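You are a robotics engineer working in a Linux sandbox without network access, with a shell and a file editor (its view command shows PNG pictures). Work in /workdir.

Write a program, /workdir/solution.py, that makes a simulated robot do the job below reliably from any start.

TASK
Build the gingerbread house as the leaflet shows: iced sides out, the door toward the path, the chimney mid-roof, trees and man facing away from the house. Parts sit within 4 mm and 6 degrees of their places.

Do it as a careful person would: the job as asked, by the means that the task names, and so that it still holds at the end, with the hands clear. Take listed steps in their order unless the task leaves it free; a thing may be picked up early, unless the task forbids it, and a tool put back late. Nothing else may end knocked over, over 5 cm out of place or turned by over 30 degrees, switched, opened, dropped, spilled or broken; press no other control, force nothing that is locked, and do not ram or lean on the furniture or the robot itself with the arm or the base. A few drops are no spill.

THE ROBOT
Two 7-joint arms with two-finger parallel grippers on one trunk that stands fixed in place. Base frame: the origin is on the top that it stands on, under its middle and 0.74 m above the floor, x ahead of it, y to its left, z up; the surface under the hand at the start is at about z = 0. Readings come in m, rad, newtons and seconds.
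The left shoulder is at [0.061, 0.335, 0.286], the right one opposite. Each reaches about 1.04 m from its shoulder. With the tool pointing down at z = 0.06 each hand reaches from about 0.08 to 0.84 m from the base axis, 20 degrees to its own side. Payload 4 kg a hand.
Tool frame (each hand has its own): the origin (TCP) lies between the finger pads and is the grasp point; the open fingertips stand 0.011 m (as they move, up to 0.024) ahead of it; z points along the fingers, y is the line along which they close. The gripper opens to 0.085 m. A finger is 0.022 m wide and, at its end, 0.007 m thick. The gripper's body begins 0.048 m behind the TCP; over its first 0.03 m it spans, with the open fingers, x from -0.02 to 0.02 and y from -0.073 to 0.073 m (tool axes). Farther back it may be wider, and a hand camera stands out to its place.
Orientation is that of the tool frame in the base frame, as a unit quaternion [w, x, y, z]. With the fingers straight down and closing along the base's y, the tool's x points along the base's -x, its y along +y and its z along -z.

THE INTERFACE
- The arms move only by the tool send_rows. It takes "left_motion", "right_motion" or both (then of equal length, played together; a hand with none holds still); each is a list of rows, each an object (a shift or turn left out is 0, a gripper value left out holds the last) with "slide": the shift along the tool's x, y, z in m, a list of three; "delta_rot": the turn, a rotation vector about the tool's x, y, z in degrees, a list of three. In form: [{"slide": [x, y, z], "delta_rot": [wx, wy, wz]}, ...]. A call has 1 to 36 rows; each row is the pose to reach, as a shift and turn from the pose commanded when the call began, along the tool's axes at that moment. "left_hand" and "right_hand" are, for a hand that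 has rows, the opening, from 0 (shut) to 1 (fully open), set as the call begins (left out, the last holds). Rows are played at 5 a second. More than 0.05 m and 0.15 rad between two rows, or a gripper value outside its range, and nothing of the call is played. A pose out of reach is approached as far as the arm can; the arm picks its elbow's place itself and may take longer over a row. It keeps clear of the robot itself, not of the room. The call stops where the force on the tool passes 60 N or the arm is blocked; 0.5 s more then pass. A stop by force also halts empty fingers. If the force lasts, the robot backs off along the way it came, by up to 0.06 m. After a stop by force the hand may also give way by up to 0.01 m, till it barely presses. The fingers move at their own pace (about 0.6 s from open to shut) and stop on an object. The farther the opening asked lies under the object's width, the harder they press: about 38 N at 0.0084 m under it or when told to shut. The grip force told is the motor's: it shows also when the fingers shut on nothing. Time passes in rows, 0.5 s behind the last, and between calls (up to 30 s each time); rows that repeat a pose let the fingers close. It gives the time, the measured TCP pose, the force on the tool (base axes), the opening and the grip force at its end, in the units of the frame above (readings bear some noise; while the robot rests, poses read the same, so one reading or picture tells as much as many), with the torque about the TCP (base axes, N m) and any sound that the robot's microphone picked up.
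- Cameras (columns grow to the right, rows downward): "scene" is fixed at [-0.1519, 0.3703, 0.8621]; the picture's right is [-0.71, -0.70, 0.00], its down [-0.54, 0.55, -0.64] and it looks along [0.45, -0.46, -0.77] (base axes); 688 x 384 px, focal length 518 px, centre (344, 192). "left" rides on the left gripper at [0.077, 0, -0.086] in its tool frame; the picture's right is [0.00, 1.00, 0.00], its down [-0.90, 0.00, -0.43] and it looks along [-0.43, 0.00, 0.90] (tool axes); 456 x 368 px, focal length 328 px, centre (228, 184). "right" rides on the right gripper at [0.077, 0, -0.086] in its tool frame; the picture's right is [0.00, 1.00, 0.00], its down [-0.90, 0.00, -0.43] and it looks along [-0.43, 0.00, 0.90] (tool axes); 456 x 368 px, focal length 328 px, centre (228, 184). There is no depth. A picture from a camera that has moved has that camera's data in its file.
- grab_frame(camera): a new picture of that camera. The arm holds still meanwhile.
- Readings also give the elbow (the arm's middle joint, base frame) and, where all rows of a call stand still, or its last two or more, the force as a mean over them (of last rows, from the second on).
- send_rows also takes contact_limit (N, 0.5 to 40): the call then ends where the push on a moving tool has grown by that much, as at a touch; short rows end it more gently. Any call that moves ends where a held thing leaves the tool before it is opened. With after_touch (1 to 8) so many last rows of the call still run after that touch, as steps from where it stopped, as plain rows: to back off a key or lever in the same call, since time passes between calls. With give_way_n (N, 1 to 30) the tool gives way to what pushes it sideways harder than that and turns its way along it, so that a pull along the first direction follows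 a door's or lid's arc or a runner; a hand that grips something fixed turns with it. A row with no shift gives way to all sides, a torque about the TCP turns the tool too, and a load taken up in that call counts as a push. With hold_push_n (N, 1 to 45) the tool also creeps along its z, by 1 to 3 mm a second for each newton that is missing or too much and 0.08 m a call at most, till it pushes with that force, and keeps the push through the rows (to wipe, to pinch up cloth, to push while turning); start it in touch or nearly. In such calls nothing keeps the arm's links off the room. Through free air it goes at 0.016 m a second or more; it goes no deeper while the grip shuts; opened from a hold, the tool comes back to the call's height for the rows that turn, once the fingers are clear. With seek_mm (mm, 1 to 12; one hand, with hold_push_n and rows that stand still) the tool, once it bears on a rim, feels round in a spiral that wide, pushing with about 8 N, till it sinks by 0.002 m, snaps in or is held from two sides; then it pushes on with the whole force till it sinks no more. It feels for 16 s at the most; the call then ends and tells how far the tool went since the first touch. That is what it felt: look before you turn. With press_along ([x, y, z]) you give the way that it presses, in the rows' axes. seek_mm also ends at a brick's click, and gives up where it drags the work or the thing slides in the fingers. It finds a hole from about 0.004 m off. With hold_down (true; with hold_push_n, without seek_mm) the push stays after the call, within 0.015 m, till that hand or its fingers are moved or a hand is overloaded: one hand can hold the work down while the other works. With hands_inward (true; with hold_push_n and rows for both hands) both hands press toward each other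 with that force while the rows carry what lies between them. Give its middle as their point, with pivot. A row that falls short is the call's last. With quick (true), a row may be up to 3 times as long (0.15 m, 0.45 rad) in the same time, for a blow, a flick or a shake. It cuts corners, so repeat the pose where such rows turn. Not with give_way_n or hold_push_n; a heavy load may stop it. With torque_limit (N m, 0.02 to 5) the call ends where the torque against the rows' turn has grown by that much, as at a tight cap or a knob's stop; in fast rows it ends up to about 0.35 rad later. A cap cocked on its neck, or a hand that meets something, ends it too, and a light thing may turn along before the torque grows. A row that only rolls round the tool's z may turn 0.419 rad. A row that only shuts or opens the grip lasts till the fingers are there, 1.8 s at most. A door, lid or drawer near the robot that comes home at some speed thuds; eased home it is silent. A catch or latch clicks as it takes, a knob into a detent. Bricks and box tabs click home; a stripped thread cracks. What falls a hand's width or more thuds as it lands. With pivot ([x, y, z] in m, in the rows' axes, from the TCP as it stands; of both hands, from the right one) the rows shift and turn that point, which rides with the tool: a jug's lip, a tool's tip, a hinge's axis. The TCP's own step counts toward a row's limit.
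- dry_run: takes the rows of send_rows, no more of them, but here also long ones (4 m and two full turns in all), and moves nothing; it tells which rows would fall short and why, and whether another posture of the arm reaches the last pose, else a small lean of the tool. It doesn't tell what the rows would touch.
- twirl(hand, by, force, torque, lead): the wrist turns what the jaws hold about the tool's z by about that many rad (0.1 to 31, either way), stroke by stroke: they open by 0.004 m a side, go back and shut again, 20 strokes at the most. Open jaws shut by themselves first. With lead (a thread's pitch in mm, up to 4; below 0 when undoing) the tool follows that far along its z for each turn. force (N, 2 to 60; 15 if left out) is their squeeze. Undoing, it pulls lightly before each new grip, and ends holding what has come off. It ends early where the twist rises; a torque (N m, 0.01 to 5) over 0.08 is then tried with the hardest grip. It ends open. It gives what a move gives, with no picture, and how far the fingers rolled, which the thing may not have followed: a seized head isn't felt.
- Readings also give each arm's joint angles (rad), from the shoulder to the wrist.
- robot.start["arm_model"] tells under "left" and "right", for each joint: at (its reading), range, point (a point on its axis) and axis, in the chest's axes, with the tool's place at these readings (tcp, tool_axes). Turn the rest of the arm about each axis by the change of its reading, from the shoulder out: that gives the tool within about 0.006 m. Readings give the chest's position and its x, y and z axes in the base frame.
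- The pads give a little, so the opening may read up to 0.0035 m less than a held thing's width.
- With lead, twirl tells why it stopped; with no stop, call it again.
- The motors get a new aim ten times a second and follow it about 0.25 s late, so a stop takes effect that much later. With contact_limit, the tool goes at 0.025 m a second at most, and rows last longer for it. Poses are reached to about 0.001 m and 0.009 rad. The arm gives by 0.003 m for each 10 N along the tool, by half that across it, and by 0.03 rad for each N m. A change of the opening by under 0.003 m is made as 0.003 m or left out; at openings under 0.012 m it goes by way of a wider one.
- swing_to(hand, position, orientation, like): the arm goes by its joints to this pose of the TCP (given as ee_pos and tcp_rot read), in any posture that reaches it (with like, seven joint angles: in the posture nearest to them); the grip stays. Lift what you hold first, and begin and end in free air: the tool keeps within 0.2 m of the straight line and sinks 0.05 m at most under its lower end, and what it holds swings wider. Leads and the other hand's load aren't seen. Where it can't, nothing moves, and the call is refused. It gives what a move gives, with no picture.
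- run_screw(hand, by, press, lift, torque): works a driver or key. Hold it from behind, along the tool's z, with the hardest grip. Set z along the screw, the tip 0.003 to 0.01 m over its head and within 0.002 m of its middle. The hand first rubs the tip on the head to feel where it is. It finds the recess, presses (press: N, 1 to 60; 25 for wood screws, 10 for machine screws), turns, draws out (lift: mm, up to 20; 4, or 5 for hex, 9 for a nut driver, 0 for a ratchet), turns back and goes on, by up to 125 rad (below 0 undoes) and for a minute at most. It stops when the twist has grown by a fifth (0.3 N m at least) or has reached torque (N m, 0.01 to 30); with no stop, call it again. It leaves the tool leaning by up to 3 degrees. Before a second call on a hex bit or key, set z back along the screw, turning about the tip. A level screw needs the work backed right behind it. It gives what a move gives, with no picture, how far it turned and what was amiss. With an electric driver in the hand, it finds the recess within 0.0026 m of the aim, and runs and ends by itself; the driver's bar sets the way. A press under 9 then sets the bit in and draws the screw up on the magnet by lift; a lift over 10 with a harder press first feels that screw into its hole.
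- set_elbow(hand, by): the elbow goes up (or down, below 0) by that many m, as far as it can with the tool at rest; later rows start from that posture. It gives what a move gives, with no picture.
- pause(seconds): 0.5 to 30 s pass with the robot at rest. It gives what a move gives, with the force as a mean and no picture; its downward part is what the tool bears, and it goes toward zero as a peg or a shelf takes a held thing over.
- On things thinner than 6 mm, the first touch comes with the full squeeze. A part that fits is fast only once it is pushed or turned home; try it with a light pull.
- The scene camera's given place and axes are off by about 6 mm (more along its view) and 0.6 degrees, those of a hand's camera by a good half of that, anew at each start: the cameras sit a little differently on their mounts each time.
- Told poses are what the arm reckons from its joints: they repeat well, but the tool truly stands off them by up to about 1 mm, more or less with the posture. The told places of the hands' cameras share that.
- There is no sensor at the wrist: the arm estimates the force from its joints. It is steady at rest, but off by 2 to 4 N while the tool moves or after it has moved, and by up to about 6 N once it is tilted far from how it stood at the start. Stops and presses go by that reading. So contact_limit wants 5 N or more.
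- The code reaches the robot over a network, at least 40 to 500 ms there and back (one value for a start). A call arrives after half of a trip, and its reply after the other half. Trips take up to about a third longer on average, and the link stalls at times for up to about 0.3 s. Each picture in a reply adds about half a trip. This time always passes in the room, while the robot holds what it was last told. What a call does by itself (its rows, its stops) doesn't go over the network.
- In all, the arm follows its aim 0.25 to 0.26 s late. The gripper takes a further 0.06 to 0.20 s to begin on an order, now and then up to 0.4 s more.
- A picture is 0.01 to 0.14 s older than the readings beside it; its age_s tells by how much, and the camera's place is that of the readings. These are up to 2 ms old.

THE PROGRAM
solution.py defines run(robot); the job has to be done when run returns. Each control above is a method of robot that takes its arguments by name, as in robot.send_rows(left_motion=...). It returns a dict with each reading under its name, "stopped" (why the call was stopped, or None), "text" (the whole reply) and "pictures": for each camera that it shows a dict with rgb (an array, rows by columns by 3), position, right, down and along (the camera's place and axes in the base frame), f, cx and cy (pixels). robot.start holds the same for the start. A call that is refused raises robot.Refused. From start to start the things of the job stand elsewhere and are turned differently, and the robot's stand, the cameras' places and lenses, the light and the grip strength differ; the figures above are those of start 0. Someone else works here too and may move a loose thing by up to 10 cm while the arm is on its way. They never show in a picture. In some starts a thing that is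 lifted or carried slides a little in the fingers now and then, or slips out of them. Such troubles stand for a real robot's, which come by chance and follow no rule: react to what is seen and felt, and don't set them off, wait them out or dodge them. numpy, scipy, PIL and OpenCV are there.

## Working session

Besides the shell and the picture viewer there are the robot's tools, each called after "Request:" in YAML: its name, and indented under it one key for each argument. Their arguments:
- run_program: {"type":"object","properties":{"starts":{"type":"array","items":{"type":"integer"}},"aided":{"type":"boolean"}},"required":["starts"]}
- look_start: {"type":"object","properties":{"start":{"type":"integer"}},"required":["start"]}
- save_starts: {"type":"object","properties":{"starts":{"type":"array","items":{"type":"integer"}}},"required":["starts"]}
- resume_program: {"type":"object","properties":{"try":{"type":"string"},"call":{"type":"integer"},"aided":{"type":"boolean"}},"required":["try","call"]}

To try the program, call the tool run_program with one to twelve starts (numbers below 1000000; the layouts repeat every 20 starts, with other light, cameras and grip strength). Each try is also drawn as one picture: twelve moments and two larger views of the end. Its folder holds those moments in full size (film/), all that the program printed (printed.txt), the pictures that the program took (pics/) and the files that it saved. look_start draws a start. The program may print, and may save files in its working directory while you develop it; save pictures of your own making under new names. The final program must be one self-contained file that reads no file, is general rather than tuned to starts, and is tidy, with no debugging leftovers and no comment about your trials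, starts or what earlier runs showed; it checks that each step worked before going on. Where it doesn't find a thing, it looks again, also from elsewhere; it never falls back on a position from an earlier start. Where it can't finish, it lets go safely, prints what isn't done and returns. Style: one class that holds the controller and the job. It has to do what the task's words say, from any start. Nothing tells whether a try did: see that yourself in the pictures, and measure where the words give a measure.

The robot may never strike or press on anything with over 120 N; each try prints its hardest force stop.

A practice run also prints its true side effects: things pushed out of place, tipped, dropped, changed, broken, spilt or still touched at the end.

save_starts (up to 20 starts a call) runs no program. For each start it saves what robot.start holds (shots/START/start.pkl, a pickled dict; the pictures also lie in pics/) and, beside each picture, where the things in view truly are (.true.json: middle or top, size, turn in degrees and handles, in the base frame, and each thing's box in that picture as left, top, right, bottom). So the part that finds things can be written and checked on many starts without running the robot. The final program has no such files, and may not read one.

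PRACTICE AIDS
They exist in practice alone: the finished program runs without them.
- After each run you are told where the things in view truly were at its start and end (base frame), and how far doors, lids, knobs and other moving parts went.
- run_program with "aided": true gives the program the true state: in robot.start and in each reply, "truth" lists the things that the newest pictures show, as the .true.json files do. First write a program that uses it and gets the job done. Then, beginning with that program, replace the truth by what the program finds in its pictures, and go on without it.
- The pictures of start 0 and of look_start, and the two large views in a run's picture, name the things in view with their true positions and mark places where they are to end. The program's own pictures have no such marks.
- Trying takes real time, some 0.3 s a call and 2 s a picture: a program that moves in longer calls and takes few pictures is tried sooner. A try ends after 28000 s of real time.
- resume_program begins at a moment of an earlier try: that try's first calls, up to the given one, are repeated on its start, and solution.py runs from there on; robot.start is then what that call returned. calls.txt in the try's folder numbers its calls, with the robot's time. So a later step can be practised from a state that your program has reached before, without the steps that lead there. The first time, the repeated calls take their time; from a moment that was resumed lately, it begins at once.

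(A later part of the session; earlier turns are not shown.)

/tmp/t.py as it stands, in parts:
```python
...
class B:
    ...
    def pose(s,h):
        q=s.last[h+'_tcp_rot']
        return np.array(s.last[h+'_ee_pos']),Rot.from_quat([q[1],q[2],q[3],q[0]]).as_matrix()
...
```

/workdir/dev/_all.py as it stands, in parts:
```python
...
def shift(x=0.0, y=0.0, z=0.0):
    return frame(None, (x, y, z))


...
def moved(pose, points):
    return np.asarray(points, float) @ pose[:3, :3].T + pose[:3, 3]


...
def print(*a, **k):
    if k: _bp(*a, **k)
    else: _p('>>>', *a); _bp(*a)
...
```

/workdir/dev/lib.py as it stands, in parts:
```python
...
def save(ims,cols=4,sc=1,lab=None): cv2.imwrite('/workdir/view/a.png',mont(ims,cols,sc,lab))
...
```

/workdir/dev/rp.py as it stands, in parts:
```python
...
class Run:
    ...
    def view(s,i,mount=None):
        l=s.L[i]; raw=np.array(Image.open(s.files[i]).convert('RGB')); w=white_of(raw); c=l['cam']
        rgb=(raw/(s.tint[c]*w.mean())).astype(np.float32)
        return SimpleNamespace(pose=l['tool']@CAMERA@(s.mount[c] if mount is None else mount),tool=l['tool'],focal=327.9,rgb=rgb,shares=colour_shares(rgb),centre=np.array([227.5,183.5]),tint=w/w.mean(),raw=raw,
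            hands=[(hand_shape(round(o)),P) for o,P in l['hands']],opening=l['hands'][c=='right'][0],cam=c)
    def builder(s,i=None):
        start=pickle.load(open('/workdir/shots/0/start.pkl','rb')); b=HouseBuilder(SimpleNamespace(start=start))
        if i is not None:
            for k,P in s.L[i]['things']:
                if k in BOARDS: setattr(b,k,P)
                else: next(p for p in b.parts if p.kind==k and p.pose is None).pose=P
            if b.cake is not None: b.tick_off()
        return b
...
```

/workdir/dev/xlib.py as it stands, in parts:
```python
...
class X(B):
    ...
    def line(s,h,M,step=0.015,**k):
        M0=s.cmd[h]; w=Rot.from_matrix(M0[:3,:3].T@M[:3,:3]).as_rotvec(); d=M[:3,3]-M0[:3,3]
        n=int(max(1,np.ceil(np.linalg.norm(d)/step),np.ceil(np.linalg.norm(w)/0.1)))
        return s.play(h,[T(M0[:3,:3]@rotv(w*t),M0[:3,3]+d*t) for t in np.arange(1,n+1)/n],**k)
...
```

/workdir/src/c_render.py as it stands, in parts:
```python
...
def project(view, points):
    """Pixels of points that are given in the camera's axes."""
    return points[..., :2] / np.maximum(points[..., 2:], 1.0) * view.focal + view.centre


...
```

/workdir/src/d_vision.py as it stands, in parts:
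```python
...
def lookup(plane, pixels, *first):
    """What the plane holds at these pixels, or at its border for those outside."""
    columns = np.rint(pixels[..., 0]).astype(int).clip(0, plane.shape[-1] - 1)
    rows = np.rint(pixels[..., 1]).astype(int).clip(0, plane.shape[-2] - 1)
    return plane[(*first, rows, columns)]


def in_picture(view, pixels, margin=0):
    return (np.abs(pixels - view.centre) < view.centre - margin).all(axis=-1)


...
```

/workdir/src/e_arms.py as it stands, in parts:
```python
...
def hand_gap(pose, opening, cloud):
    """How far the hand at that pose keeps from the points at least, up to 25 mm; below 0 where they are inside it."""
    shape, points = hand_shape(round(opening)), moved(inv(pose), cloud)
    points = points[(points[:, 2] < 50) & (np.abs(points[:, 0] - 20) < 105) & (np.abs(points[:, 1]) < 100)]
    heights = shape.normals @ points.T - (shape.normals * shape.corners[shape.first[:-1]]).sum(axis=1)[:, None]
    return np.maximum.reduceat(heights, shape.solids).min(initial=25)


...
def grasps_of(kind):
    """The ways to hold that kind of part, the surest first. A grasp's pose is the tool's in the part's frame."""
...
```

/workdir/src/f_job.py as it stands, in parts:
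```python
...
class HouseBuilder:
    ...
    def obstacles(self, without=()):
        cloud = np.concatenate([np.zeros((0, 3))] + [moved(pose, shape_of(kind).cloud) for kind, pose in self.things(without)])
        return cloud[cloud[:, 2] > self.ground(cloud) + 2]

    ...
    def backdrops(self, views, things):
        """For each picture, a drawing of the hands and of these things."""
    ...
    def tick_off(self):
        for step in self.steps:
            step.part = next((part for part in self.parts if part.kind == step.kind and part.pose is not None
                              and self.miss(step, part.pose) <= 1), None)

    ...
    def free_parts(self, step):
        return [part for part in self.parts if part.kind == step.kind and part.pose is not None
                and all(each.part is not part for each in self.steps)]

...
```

View /workdir/view/a.png

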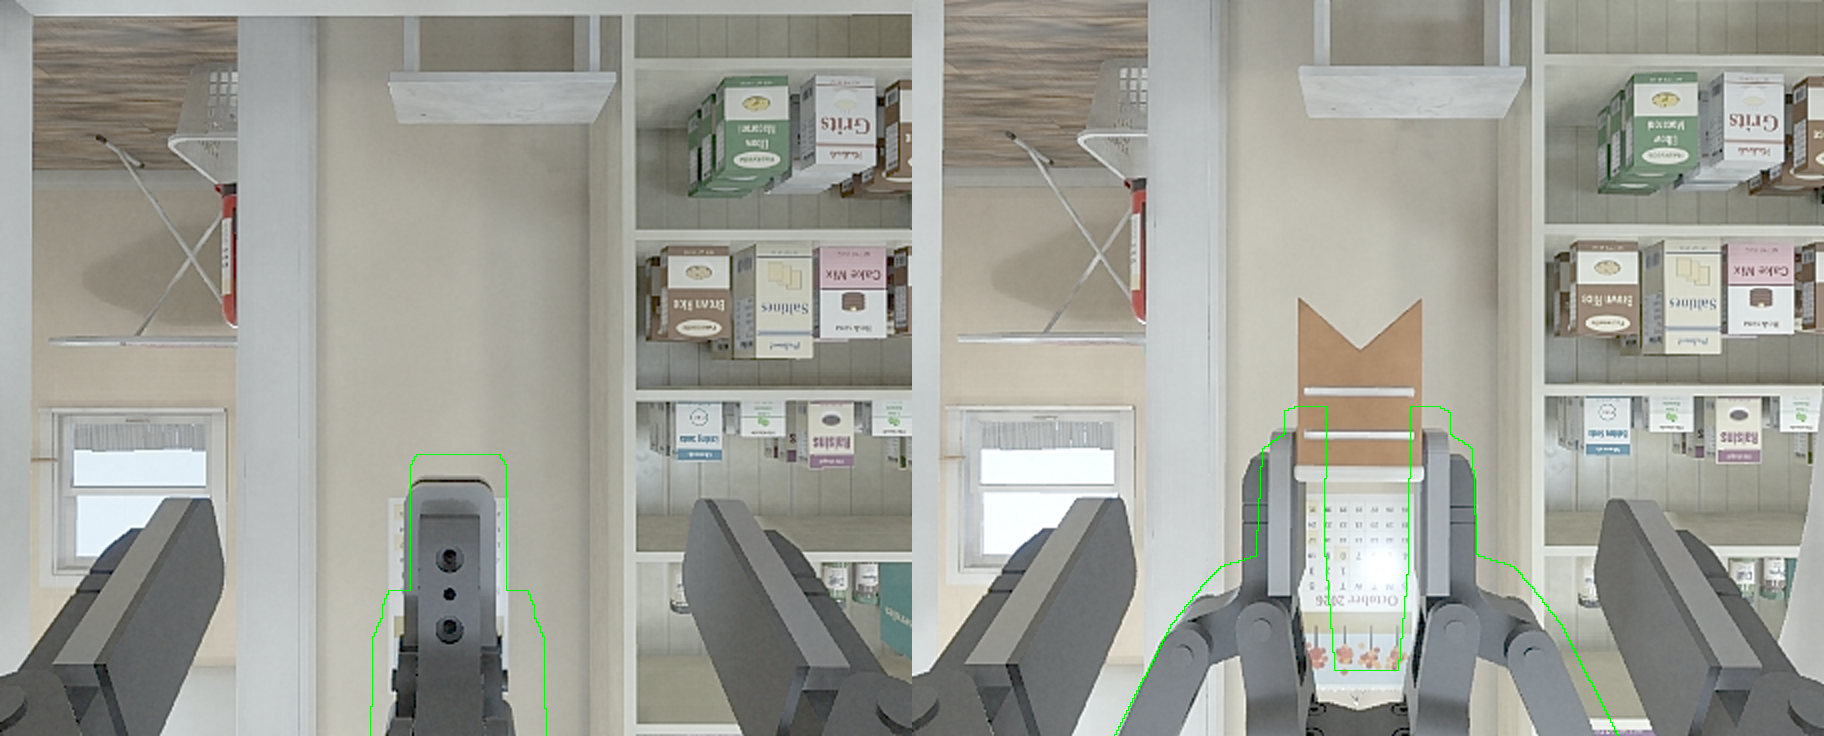

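```bash
cd /workdir && cat > dev/t27.py <<'E'
from dev.rp import *
R=Run('016_start38'); b=R.builder(16)
parts=b.parts
for n,step in enumerate(b.steps):
    free=b.free_parts(step); part=free[0] if step.kind!='tree' else max(free,key=lambda p:p.pose[1,3])
    cloud=b.obstacles([part]); print(step.kind,six(part.pose))
    for g in grasps_of(step.kind)[:24:2]:
        gaps=[min(hand_gap(P,g.opening,cloud) for P in (T,T@shift(z=-25),shift(z=20)@T)) for T in (part.pose@g.pose,b.cake@step.poses[0]@g.pose)]
        if g.cost<1.3: print('    ',six(g.pose).round(0),'%.2f'%g.cost,np.round(gaps,1))
    part.pose=b.cake@step.poses[0]; b.tick_off()
E
python -m dev.t27
```

```text
wall [296.04 212.83  12.46  -1.09  -0.13 -89.09]
     [  0.   0.  47.   0. 180.   0.] 0.00 [3.9 6.1]
     [ -5.   0.  50.   0. 165.   0.] 0.38 [6.3 6.1]
     [   5.    0.   50.   -0. -165.   -0.] 0.38 [7.5 6.1]
     [ 15.   0.  47.   0. 180.   0.] 0.60 [4.9 6.1]
     [-15.   0.  47.   0. 180.   0.] 0.60 [3.9 6. ]
     [-13.   0.  54.   0. 150.   0.] 0.75 [12.2  6. ]
     [  13.    0.   54.   -0. -150.   -0.] 0.75 [13.3  5.9]
     [  0.   0.  59.   0. 180.   0.] 0.80 [9.7 6.1]
     [ 11.   0.  50.   0. 165.   0.] 0.97 [4.2 6.1]
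     [-21.   0.  50.   0. 165.   0.] 0.97 [9. 6.]
     [  21.    0.   50.   -0. -165.   -0.] 0.97 [11.3  6.1]
     [ -11.    0.   50.   -0. -165.   -0.] 0.97 [5.4 6. ]
wall [311.74  -1.7   36.3    0.05  -0.06  -4.11]
     [  0.   0.  47.   0. 180.   0.] 0.00 [ 5.5 10.8]
     [ -5.   0.  50.   0. 165.   0.] 0.38 [ 5.5 10.9]
     [   5.    0.   50.   -0. -165.   -0.] 0.38 [ 5.5 10.9]
     [ 15.   0.  47.   0. 180.   0.] 0.60 [ 5.5 10.8]
     [-15.   0.  47.   0. 180.   0.] 0.60 [ 5.6 10.8]
     [-13.   0.  54.   0. 150.   0.] 0.75 [ 5.6 13.6]
     [  13.    0.   54.   -0. -150.   -0.] 0.75 [ 5.5 12.5]
     [  0.   0.  59.   0. 180.   0.] 0.80 [ 5.5 25. ]
     [ 11.   0.  50.   0. 165.   0.] 0.97 [ 5.5 10.5]
     [-21.   0.  50.   0. 165.   0.] 0.97 [ 5.6 10.9]
     [  21.    0.   50.   -0. -165.   -0.] 0.97 [ 5.5 10.9]
     [ -11.    0.   50.   -0. -165.   -0.] 0.97 [ 5.6 10.5]
door gable [360.35 219.88  10.94  -1.35   0.47 -89.07]
     [  0.   0.  84.   0. 180.   0.] 0.00 [22.6 24. ]
     [ -8.   0.  80.   0. 165.   0.] 0.38 [22.5 18. ]
     [   8.    0.   80.   -0. -165.   -0.] 0.38 [22.6 18. ]
     [ 15.   0.  81.   0. 180.   0.] 0.60 [22.6  9. ]
     [-15.   0.  81.   0. 180.   0.] 0.60 [22.6  9. ]
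     [-12.   0.  71.   0. 150.   0.] 0.75 [22.6  8.4]
     [  13.    0.   72.   -0. -150.   -0.] 0.75 [22.7  8.9]
     [  0.   0.  96.   0. 180.   0.] 0.80 [25. 24.]
     [  6.   0.  85.   0. 165.   0.] 0.97 [22.8  9.9]
     [-21.   0.  70.   0. 165.   0.] 0.97 [21.   4.5]
     [  21.    0.   70.   -0. -165.   -0.] 0.97 [21.   4.5]
     [  -6.    0.   85.   -0. -165.   -0.] 0.97 [22.5  9.9]
window gable [432.08 222.13  10.6   -0.17  -0.08 -88.66]
     [  0.   0.  84.   0. 180.   0.] 0.00 [25. 24.]
     [ -8.   0.  80.   0. 165.   0.] 0.38 [25. 18.]
     [   8.    0.   80.   -0. -165.   -0.] 0.38 [25. 18.]
     [ 15.   0.  81.   0. 180.   0.] 0.60 [25.  9.]
     [-15.   0.  81.   0. 180.   0.] 0.60 [25.  9.]
     [-12.   0.  71.   0. 150.   0.] 0.75 [25.   8.4]
     [  13.    0.   72.   -0. -150.   -0.] 0.75 [25.   8.9]
     [  0.   0.  96.   0. 180.   0.] 0.80 [25. 24.]
     [  6.   0.  85.   0. 165.   0.] 0.97 [25.   9.9]
     [-21.   0.  70.   0. 165.   0.] 0.97 [25.   4.5]
     [  21.    0.   70.   -0. -165.   -0.] 0.97 [25.   4.5]
     [  -6.    0.   85.   -0. -165.   -0.] 0.97 [25.   9.9]
roof [ 401.37 -163.47   15.04  -69.64   69.23  -68.71]
     [  0. -29.  34.   0. 127. 127.] 0.00 [24.3  9.8]
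     [   0.  -29.   34.  -30. -110. -110.] 0.50 [18.6  9.3]
     [  0. -29.  34. -88. -24. -24.] 0.50 [19.5  9.3]
     [  0. -29.  34. -52. -91. -91.] 0.87 [22.1  8.8]
     [  0. -29.  34. -81. -47. -47.] 0.87 [22.5  8.8]
     [  0. -29.  34. -69. -69. -69.] 1.00 [25.   9.1]
roof [ 301.14 -164.73   14.54  -68.93   68.4   -68.82]
     [  0. -29.  34.   0. 127. 127.] 0.00 [21.1  9.8]
     [   0.  -29.   34.  -30. -110. -110.] 0.50 [24.8  9.3]
     [  0. -29.  34. -88. -24. -24.] 0.50 [20.   9.3]
     [  0. -29.  34. -52. -91. -91.] 0.87 [25.   8.8]
     [  0. -29.  34. -81. -47. -47.] 0.87 [25.   8.8]
     [  0. -29.  34. -69. -69. -69.] 1.00 [25.   9.1]
chimney [ 306.87 -257.71   11.72    0.82   -1.63  128.24]
     [  0.   0.  43.   0. 180.   0.] 0.00 [ 7.6 10.2]
     [ -7.   0.  45.   0. 165.   0.] 0.38 [11.9 11. ]
     [   7.    0.   45.   -0. -165.   -0.] 0.38 [ 0.3 11. ]
     [  0.   0.  50.   0. 180.   0.] 0.47 [ 9.2 14. ]
     [  0.   0.  43. 127. 127.   0.] 0.50 [ 9.1 14.4]
     [-13.   0.  44.   0. 150.   0.] 0.75 [12.5 10.5]
     [  13.    0.   44.   -0. -150.   -0.] 0.75 [-5.8 10.5]
     [ -8.   0.  52.   0. 165.   0.] 0.84 [12.8 14.5]
     [   8.    0.   52.   -0. -165.   -0.] 0.84 [ 0.7 14.5]
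     [  0.   6.  44. 119. 119. -16.] 0.88 [ 0.8 13. ]
     [   0.   -6.   44. -119. -119.  -16.] 0.88 [12.4 13. ]
     [  0.   0.  50. 127. 127.   0.] 0.97 [10.8 16.9]
tree [ 256.89 -119.91   11.85   -0.9     0.32  -85.04]
     [  0.   0.  50.   0. 180.   0.] 0.00 [12.5  1.3]
     [ -4.   0.  48.   0. 165.   0.] 0.38 [7.9 5.4]
     [   4.    0.   48.   -0. -165.   -0.] 0.38 [ 9.7 -3.2]
     [ -5.   0.  41.   0. 150.   0.] 0.75 [-7.2  4.2]
     [   5.    0.   41.   -0. -150.   -0.] 0.75 [ 4.4 -8.7]
     [  0.   0.  62.   0. 180.   0.] 0.80 [25.   4.3]
     [ -3.   0.  35.   0. 135.   0.] 1.12 [-16.    2.5]
     [   3.    0.   35.   -0. -135.   -0.] 1.12 [  2.6 -17.5]
     [ -7.   0.  60.   0. 165.   0.] 1.18 [12.6  7. ]
     [   7.    0.   60.   -0. -165.   -0.] 1.18 [16.4  0.2]
tree [ 258.89 -252.94   10.64    1.39    1.    -90.  ]
     [  0.   0.  50.   0. 180.   0.] 0.00 [11.4  1.3]
     [ -4.   0.  48.   0. 165.   0.] 0.38 [ 9.8 -2.8]
     [   4.    0.   48.   -0. -165.   -0.] 0.38 [9.3 5.7]
     [ -5.   0.  41.   0. 150.   0.] 0.75 [ 3.6 -8.8]
     [   5.    0.   41.   -0. -150.   -0.] 0.75 [3.5 4.2]
     [  0.   0.  62.   0. 180.   0.] 0.80 [25.   4.8]
     [ -3.   0.  35.   0. 135.   0.] 1.12 [  1.9 -17.5]
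     [   3.    0.   35.   -0. -135.   -0.] 1.12 [2.3 3. ]
     [ -7.   0.  60.   0. 165.   0.] 1.18 [15.5  0.2]
     [   7.    0.   60.   -0. -165.   -0.] 1.18 [16.3  7. ]
man [ 258.11 -187.05   11.36   -0.64   -0.15  -89.28]
     [  0.   0.  44.   0. 180.   0.] 0.00 [ 9.6 -1.5]
     [ -4.   0.  43.   0. 165.   0.] 0.38 [ 6.4 -8.4]
     [   4.    0.   43.   -0. -165.   -0.] 0.38 [7.  3.6]
     [ -6.   0.  40.   0. 150.   0.] 0.75 [ 3.3 -9.9]
     [   6.    0.   40.   -0. -150.   -0.] 0.75 [3.6 1.5]
     [  0.   0.  56.   0. 180.   0.] 0.80 [16.2  3. ]
     [ -6.   0.  36.   0. 135.   0.] 1.12 [-10.4  -9.9]
     [   5.    0.   35.   -0. -135.   -0.] 1.12 [ 2.9 -6.9]
     [ -7.   0.  55.   0. 165.   0.] 1.18 [13.6 -2.8]
     [   7.    0.   55.   -0. -165.   -0.] 1.18 [14.1  8.4]
```

```bash
cd /workdir && for r in 34 42 32; do echo == $r; ./lg 016_start$r 'part .*None|done|SURVEY|find|calib' | head -24; done; python - <<'E'
from dev.rp import *
for r in ('016_start34','016_start42','016_start32'):
    R=Run(r); print(r,[(i,l['by'][:6],l['cam'][0]) for i,l in enumerate(R.L[:26])])
R=Run('016_start34'); out=[bgr(R.view(i)) for i in (4,5,6,10,11,12,13,14,15,16,18,19)]
save(out,4)
E
```

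```text
== 34
[0.0 c0] SURVEY
[10.1 c4] find cake [316. 21.6 22. -0. -0. -93.] sup 0.32 ERR [0. 0.6 0.] yaw -93.0/-93.0 tilt 0
[24.2 c11] calibrate left True sup 0.92 [1.3 -0.8 -2. -0.1 -0.3 -0.2] ERR [0.8 -0.1 0.] yaw -92.8/-93.0 tilt 0
[52.6 c25] calibrate right True sup 0.93 [-1.5 -2.7 -0.5 0.2 0. -0.] ERR [1.1 -0.1 0.] yaw -93.0/-93.0 tilt 0
[63.3 c31] find board [321.8 20.4 12. 0. 0. -2.9] sup 0.58 ERR [0.8 0.4 1.] yaw -2.9/-93.0 tilt 0
[63.3 c31] part chimney None 
[63.3 c31] part tree None 
[63.3 c31] part man None 
[63.3 c31] done [0, 0, 0, 0, 0, 0, 0, 0, 0, 0]
[121.5 c44] part chimney None 
[121.5 c44] part tree None 
[121.5 c44] part man None 
[121.5 c44] done [0, 0, 0, 0, 0, 0, 0, 0, 0, 0]
[183.9 c58] part chimney None 
[183.9 c58] part tree None 
[183.9 c58] part man None 
[183.9 c58] done [0, 0, 0, 0, 0, 0, 0, 0, 0, 0]
[570.6 c242] SURVEY
[586.2 c250] calibrate right True sup 0.93 [-1.5 -2.7 -0.5 0.2 0. -0.] ERR [1.1 0.1 0.] yaw -93.0/-93.0 tilt 0
[616.8 c265] calibrate left True sup 0.89 [1.3 -0.8 -2. -0.1 -0.3 -0.2] ERR [0.8 -0. 0.] yaw -92.8/-93.0 tilt 0
[626.2 c271] part chimney None 
[626.2 c271] part tree None 
[626.2 c271] part man None 
[626.2 c271] done [1, 1, 1, 1, 1, 1, 0, 0, 0, 0]
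== 42
[0.0 c0] SURVEY
[10.7 c4] find cake [332.8 17.9 22. 0. 0. 177.4] sup 0.32 ERR [-2.2 2.9 0.] yaw 177.4/178.0 tilt 0
[26.9 c11] calibrate left True sup 0.95 [-2.4 -1.8 -4.4 0. -0. -0.] ERR [-0. -1.4 0.] yaw 177.5/178.0 tilt 0
[59.7 c25] calibrate right True sup 0.95 [1. 0.1 -0.9 0.2 0.1 -0.1] ERR [0.1 0.1 0.] yaw 177.9/178.0 tilt 0
[71.8 c31] find board [326.1 22.3 12. 0. 0. -0.6] sup 0.56 ERR [0.1 -0.7 1.] yaw -0.6/-91.0 tilt 0
[71.8 c31] part chimney None 
[71.8 c31] done [0, 0, 0, 0, 0, 0, 0, 0, 0, 0]
[131.3 c43] part chimney None 
[131.3 c43] done [0, 0, 0, 0, 0, 0, 0, 0, 0, 0]
[180.8 c57] part chimney None 
[180.8 c57] done [0, 0, 0, 0, 0, 0, 0, 0, 0, 0]
[737.9 c301] calibrate left True sup 0.93 [-2.4 -1.8 -4.4 0. -0. -0.] ERR [-0.1 -1.2 0.] yaw 177.5/178.0 tilt 0
[737.9 c301] SURVEY
[757.0 c308] calibrate left True sup 0.92 [-2.4 -1.8 -4.4 0. -0. -0.] ERR [-0. -1.3 0.] yaw 177.5/178.0 tilt 0
[792.5 c323] calibrate right True sup 0.91 [1. 0.1 -0.9 0.2 0.1 -0.1] ERR [0.1 0.1 0.] yaw 177.9/178.0 tilt 0
[804.1 c329] part chimney None 
[804.1 c329] done [1, 1, 1, 1, 1, 1, 0, 1, 1, 1]
[841.1 c341] part chimney None 
[841.1 c341] done [1, 1, 1, 1, 1, 1, 0, 1, 1, 1]
[889.9 c356] part chimney None 
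[889.9 c356] done [1, 1, 1, 1, 1, 1, 0, 1, 1, 1]
== 32
[0.0 c0] SURVEY
[10.2 c4] find cake [322.4 -46.8 22. 0. 0. -89.1] sup 0.37 ERR [2.4 -1.8 0.] yaw -89.1/-89.0 tilt 0
[24.9 c11] calibrate left True sup 0.90 [1. -0. 0.2 -0.2 -0.1 0.2] ERR [1.8 -0.1 0.] yaw -89.2/-89.0 tilt 0
[54.3 c25] calibrate right True sup 0.95 [-0.3 1.5 -2.5 0. 0.2 -0.4] ERR [1.1 0.4 0.] yaw -89.0/-89.0 tilt 0
[63.7 c31] find board [326.5 -45. 12. 0. 0. 0.7] sup 0.55 ERR [1.5 -0. 1.] yaw 0.7/-89.0 tilt 0
[63.7 c31] part roof None 
[63.7 c31] part chimney None 
[63.7 c31] part tree None 
[63.7 c31] part tree None 
[63.7 c31] part man None 
[63.7 c31] done [0, 0, 0, 0, 0, 0, 0, 0, 0, 0]
[119.9 c43] done [0, 0, 0, 0, 0, 0, 0, 0, 0, 0]
[560.6 c251] SURVEY
[578.1 c259] calibrate left True sup 0.87 [1. -0. 0.2 -0.2 -0.1 0.2] ERR [1.9 -0. 0.] yaw -89.3/-89.0 tilt 0
[609.4 c274] calibrate right True sup 0.94 [-0.3 1.5 -2.5 0. 0.2 -0.4] ERR [1.2 0.2 0.] yaw -89.0/-89.0 tilt 0
[619.4 c280] done [1, 1, 1, 1, 1, 1, 1, 1, 0, 0]
[635.8 c283] SURVEY
[651.8 c290] calibrate left True sup 0.87 [1. -0. 0.2 -0.2 -0.1 0.2] ERR [1.9 -0.1 0.] yaw -89.2/-89.0 tilt 0
[682.8 c304] calibrate right True sup 0.95 [-0.3 1.5 -2.5 0. 0.2 -0.4] ERR [1.3 0.3 0.] yaw -89.0/-89.0 tilt 0
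[692.9 c310] done [1, 1, 1, 1, 1, 1, 1, 1, 0, 0]
[709.2 c313] SURVEY
[725.0 c320] calibrate left True sup 0.87 [1. -0. 0.2 -0.2 -0.1 0.2] ERR [2.2 -0.2 0.] yaw -89.3/-89.0 tilt 0
[754.3 c334] calibrate right True sup 0.94 [-0.3 1.5 -2.5 0. 0.2 -0.4] ERR [1.2 0.4 0.] yaw -89.0/-89.0 tilt 0
[764.9 c340] done [1, 1, 1, 1, 1, 1, 1, 1, 0, 0]
016_start34 [(0, 'look_a', 'l'), (1, 'look_a', 'l'), (2, 'look_a', 'l'), (3, 'look_a', 'l'), (4, 'look_a', 'l'), (5, 'look_a', 'l'), (6, 'look_a', 'l'), (7, 'look_a', 'r'), (8, 'look_a', 'r'), (9, 'look_a', 'r'), (10, 'look_a', 'r'), (11, 'look_a', 'r'), (12, 'look_a', 'r'), (13, 'look_a', 'r'), (14, 'look_a', 'r'), (15, 'look_a', 'r'), (16, 'look_a', 'r'), (17, 'look_a', 'r'), (18, 'look_a', 'l'), (19, 'look_a', 'l'), (20, 'look_a', 'l'), (21, 'look_a', 'l'), (22, 'look_a', 'l'), (23, 'grip', 'r'), (24, 'pick', 'r'), (25, 'set_in', 'r')]
016_start42 [(0, 'look_a', 'l'), (1, 'look_a', 'l'), (2, 'look_a', 'l'), (3, 'look_a', 'l'), (4, 'look_a', 'l'), (5, 'look_a', 'l'), (6, 'look_a', 'l'), (7, 'look_a', 'r'), (8, 'look_a', 'r'), (9, 'look_a', 'r'), (10, 'look_a', 'r'), (11, 'look_a', 'r'), (12, 'look_a', 'r'), (13, 'look_a', 'r'), (14, 'look_a', 'r'), (15, 'look_a', 'r'), (16, 'look_a', 'r'), (17, 'look_a', 'r'), (18, 'look_a', 'l'), (19, 'look_a', 'l'), (20, 'look_a', 'l'), (21, 'look_a', 'l'), (22, 'look_a', 'l'), (23, 'grip', 'r'), (24, 'pick', 'r'), (25, 'set_in', 'r')]
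016_start32 [(0, 'look_a', 'l'), (1, 'look_a', 'l'), (2, 'look_a', 'l'), (3, 'look_a', 'l'), (4, 'look_a', 'l'), (5, 'look_a', 'l'), (6, 'look_a', 'l'), (7, 'look_a', 'r'), (8, 'look_a', 'r'), (9, 'look_a', 'r'), (10, 'look_a', 'r'), (11, 'look_a', 'r'), (12, 'look_a', 'r'), (13, 'look_a', 'r'), (14, 'look_a', 'r'), (15, 'look_a', 'r'), (16, 'look_a', 'r'), (17, 'look_a', 'r'), (18, 'grip', 'r'), (19, 'pick', 'r'), (20, 'set_in', 'r'), (21, 'set_in', 'r'), (22, 'set_in', 'r'), (23, 'check', 'r'), (24, 'look_a', 'r'), (25, 'grip', 'l')]
```

View /workdir/view/a.png

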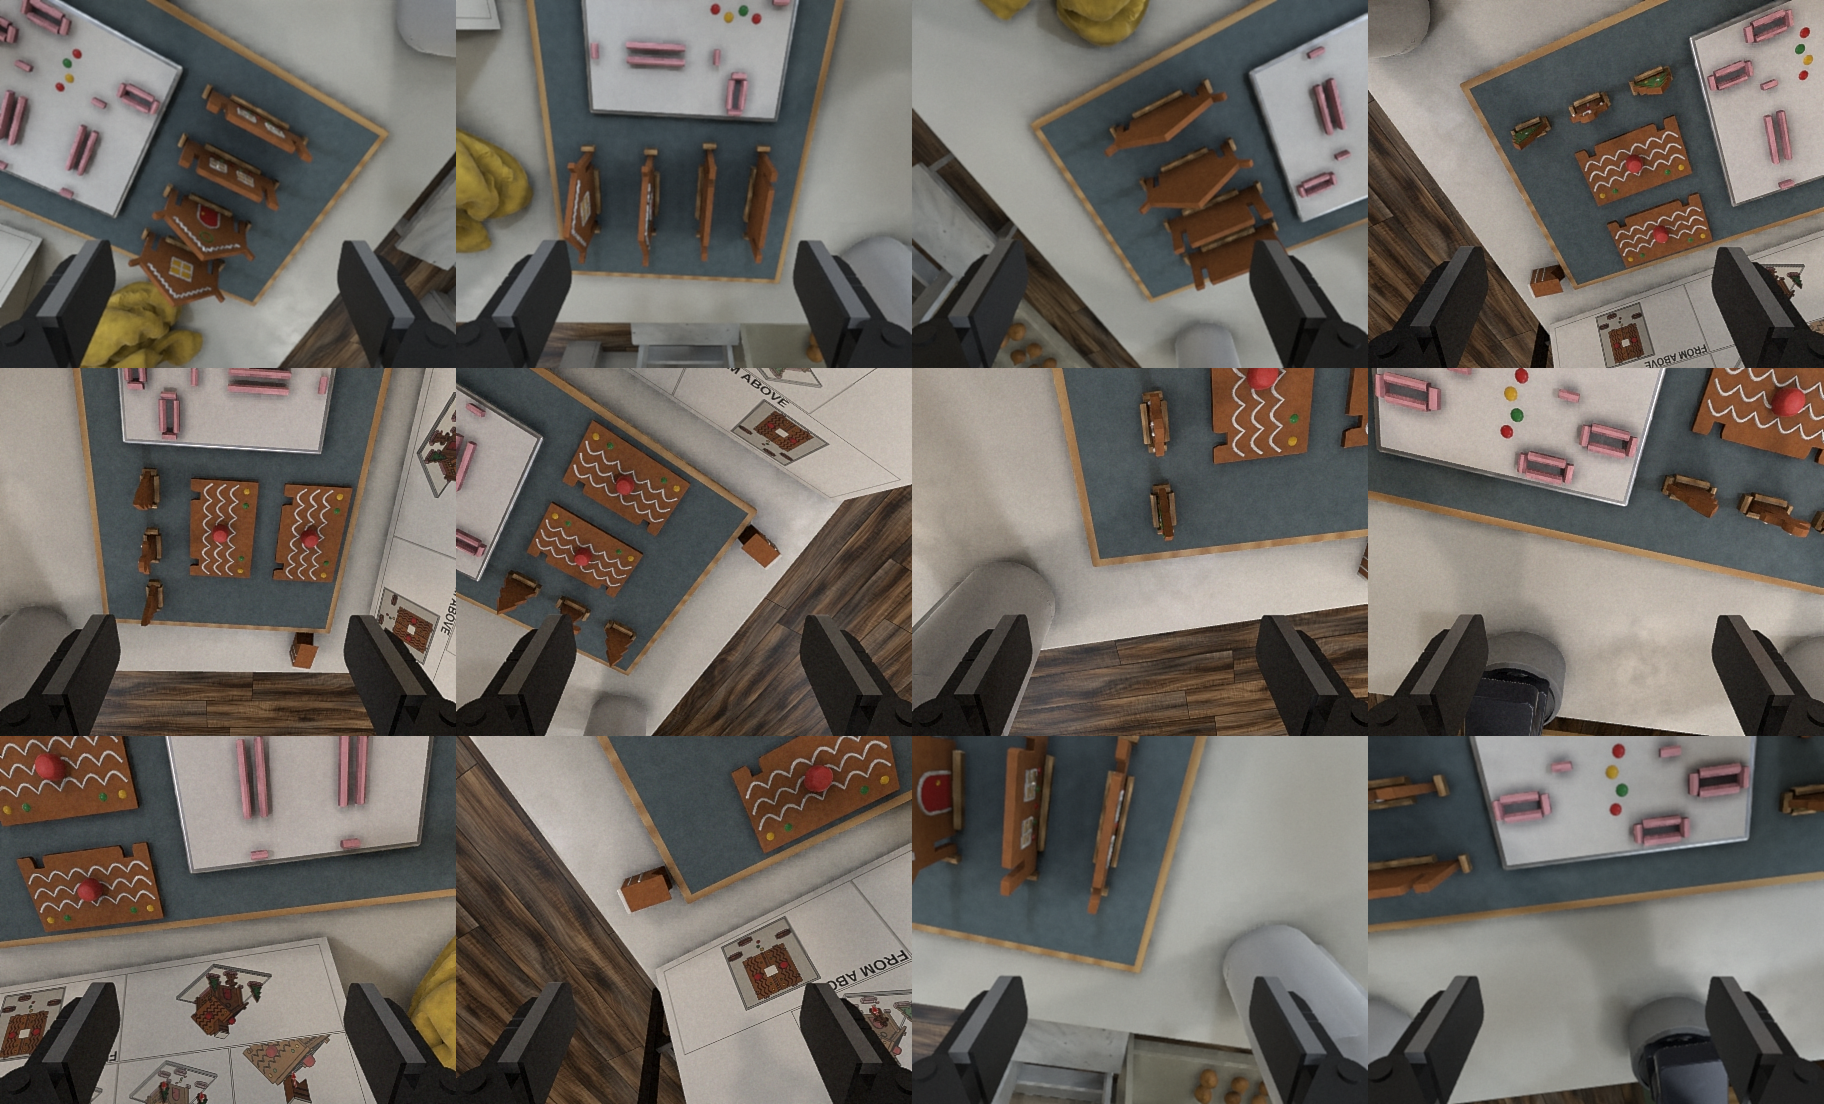

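```bash
cd /workdir && cat > dev/t28.py <<'E'
from dev.rp import *
out=[]
for r in (31,32,33,34,38,42):
    R=Run('016_start%d'%r); g=np.mgrid[800:-100:-2.5,600:-600:-2.5,0:1].squeeze(3).transpose(1,2,0); acc=[]
    for i,l in enumerate(R.L):
        if l['by']!='look_at' or len(acc)>40: continue
        v=R.view(i); p=moved(inv(v.pose),g); px=project(v,p); bd=HouseBuilder.backdrops(None,[v],[])[0]
        ok=in_picture(v,px)&(p[...,2]>0)&(lookup(bd.near,px)==0); im=cv2.remap(v.rgb,px.astype(np.float32),None,1); im[~ok]=np.nan; acc.append(im)
    im=(np.nan_to_num(np.nanmedian(acc,axis=0)).clip(0,1)[...,::-1]*255).astype(np.uint8).copy()
    for y in (-400,400): cv2.line(im,(int((600-y)/2.5),0),(int((600-y)/2.5),360),(0,255,0))
    for x in (0,600): cv2.line(im,(0,int((800-x)/2.5)),(480,int((800-x)/2.5)),(0,255,0))
    out.append(im)
save(out,3)
E
python -W ignore -m dev.t28
```

```text
(no output)
```

View /workdir/view/a.png

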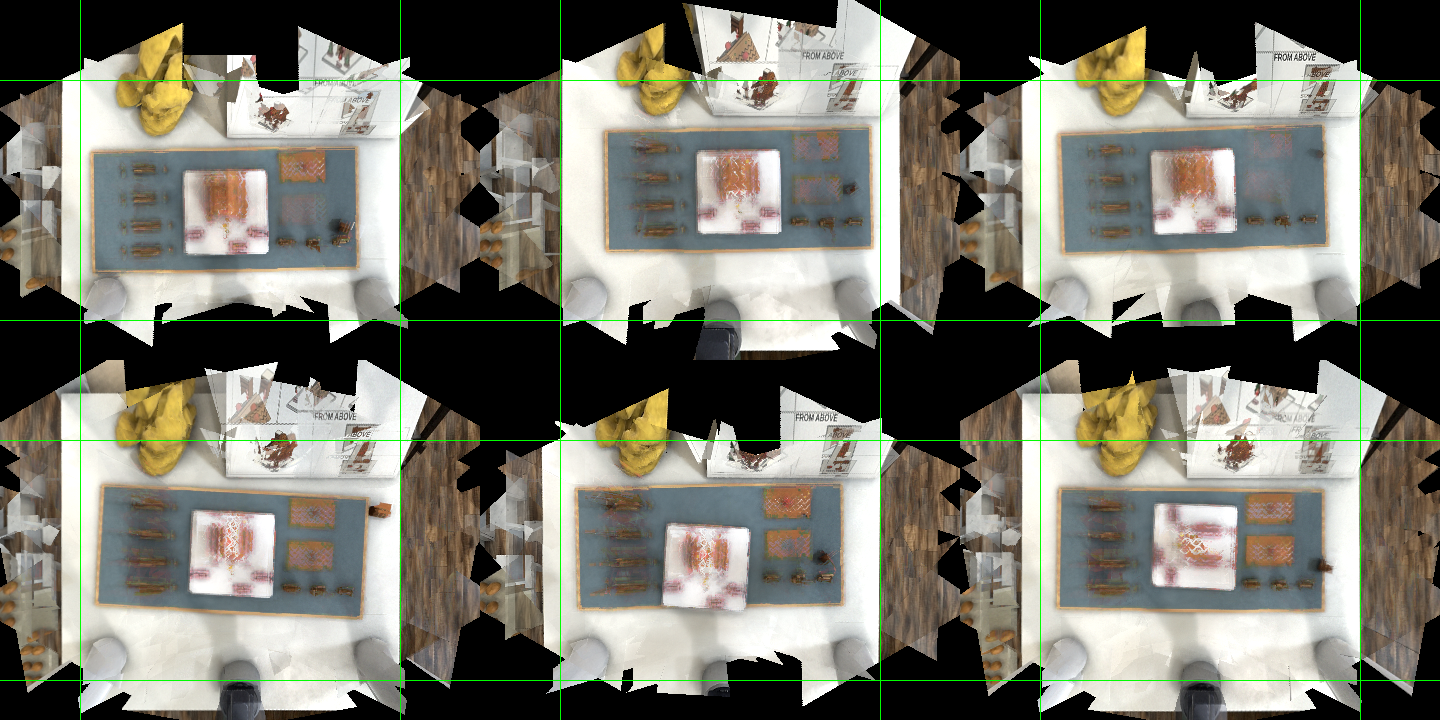

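```bash
cd /workdir && for r in 31 32 33 34 38 42; do echo == $r; ./lg 016_start$r ' cake \[|calibrate|PLAN' | awk '/PLAN/{printf "\n%s %s: ", $4, ($0~/left/?"L":"R")} /calibrate/{printf "\n  cal %s ", $4} {if (match($0,/sup [0-9.]+/)) s=substr($0,RSTART+4,4); if (match($0,/yaw [-0-9.]+/)) printf "%s(%s) ", substr($0,RSTART+4,RLENGTH-4), s}' | head -14; done
```

```text
== 31
-89.2(0.31) 
  cal left -89.1(0.93) 
  cal right -89.2(0.93) 
wall R: -89.2(0.92) -89.2(0.94) -89.3(0.85) 
wall R: -89.2(0.93) -89.2(0.92) -89.2(0.96) -89.3(0.94) -89.2(0.90) 
door R: -89.1(0.87) -89.1(0.93) -89.2(0.90) 
window L: -89.1(0.80) -89.1(0.80) -89.0(0.76) 
roof L: -89.0(0.84) -89.1(0.85) -89.1(0.87) 
roof L: 
  cal left -89.1(0.90) 
  cal right -89.2(0.85) 
roof L: -89.0(0.81) -89.0(0.86) -89.1(0.84) 
chimney L: -89.2(0.90) -89.1(0.92) -89.1(0.91) -89.1(0.92) -89.2(0.87) 
tree R: -89.1(0.83) -89.2(0.83) -89.2(0.81) -89.1(0.85) -89.2(0.86) -89.2(0.84) 
== 32
-89.1(0.37) 
  cal left -89.2(0.90) 
  cal right -89.0(0.95) 
wall R: -88.9(0.98) -89.0(0.97) -89.0(0.88) 
wall L: -89.1(0.87) -89.5(0.83) -89.5(0.85) -89.5(0.84) -89.3(0.88) 
door L: -89.3(0.86) -89.2(0.86) -89.3(0.83) 
window L: -89.3(0.85) -89.4(0.80) -89.3(0.76) 
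roof R: -88.9(0.88) -89.0(0.87) -88.9(0.86) 
roof L: -89.2(0.81) -89.3(0.81) -89.3(0.85) 
chimney L: -89.2(0.95) -89.1(0.95) -89.1(0.97) -89.0(0.96) -89.0(0.92) -89.1(0.93) -89.2(0.94) 
tree R: -89.0(0.84) -89.0(0.83) -89.0(0.74) -89.0(0.80) -88.9(0.80) 
tree L: 
  cal left -89.3(0.87) 
  cal right -89.0(0.94) 
== 33
-88.0(0.33) 
  cal left -87.8(0.91) 
  cal right -88.0(0.96) 
wall R: -88.1(0.96) -88.1(0.95) -88.1(0.86) 
wall R: -88.1(0.95) -88.3(0.93) -88.0(0.97) 
door L: -87.8(0.79) -87.8(0.79) -87.8(0.82) 
window L: -87.9(0.71) -87.8(0.72) -87.9(0.72) 
roof R: -88.3(0.88) -88.3(0.90) -88.1(0.87) 
roof L: -87.9(0.81) -88.0(0.83) -87.9(0.85) 
chimney R: -88.3(0.97) -88.4(0.96) -88.3(0.96) 
tree R: -88.1(0.81) -88.1(0.77) -88.1(0.76) -88.1(0.79) -88.1(0.76) -88.1(0.85) -88.1(0.77) -88.1(0.78) -88.1(0.80) -88.1(0.86) 
tree L: -87.8(0.76) -88.3(0.71) -87.8(0.81) 
man L: 
  cal left -87.9(0.90) 
== 34
-93.0(0.32) 
  cal left -92.8(0.92) 
  cal right -93.0(0.93) 
wall R: -93.0(0.95) -93.0(0.96) -93.0(0.88) 
wall R: -93.0(0.93) -93.0(0.89) -93.1(0.92) -93.0(0.89) -93.0(0.92) -93.1(0.88) -93.0(0.92) -93.0(0.92) -93.0(0.95) -93.0(0.91) -93.0(0.89) 
door L: -92.8(0.83) -92.8(0.85) -92.8(0.87) 
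window L: -92.8(0.82) -92.7(0.81) -92.8(0.81) 
roof R: -93.1(0.83) -93.0(0.89) -92.9(0.86) 
roof L: -92.7(0.82) -92.8(0.80) -92.7(0.86) 
tree R: 
  cal right -93.0(0.93) 
  cal left -92.8(0.89) 
tree R: 
  cal right -92.9(0.89) 
== 38
-93.5(0.31) 
  cal left -93.3(0.87) 
  cal right -94.3(0.86) 
wall R: -94.2(0.95) -94.2(0.93) -94.3(0.83) 
wall R: -94.3(0.93) -94.4(0.95) -94.3(0.89) -94.3(0.86) -94.2(0.88) 
door L: -93.3(0.82) -93.3(0.83) -93.3(0.84) -93.3(0.84) -93.2(0.83) -93.3(0.82) -93.3(0.84) -93.3(0.85) 
window L: -93.4(0.81) -93.4(0.83) -93.2(0.83) 
roof L: -93.1(0.82) -93.2(0.86) -93.3(0.81) 
roof L: -93.1(0.81) -93.2(0.91) -93.1(0.82) 
chimney L: -93.1(0.92) -93.1(0.90) -93.1(0.91) -93.1(0.93) 
tree R: -93.4(0.57) -93.4(0.56) -94.2(0.85) 
tree L: -93.3(0.65) -93.2(0.67) -93.1(0.80) 
man L: -93.2(0.73) -93.2(0.73) -93.3(0.81) 
  cal left -93.3(0.80) == 42
177.4(0.32) 
  cal left 177.5(0.95) 
  cal right 177.9(0.95) 
wall R: 177.9(0.92) 177.9(0.96) 177.8(0.89) 
wall R: 178.0(0.96) 178.0(0.97) 178.0(0.95) 178.0(0.98) 177.9(0.91) 
door L: 177.6(0.88) 177.5(0.90) 177.5(0.88) 
window L: 177.5(0.88) 177.5(0.90) 177.5(0.82) 
roof R: 177.8(0.85) 177.8(0.87) 177.9(0.86) 
roof R: 177.9(0.74) 177.8(0.80) 177.9(0.80) 
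tree R: 177.9(0.69) 177.8(0.69) 178.0(0.78) 
tree L: 177.5(0.89) 177.5(0.74) 177.2(0.86) 177.5(0.74) 
man L: 177.5(0.78) 177.6(0.72) 177.5(0.75) 177.5(0.74) 177.5(0.76) 177.4(0.83) 177.6(0.75) 
  cal left 177.5(0.93) 
  cal left 177.5(0.92) 
```

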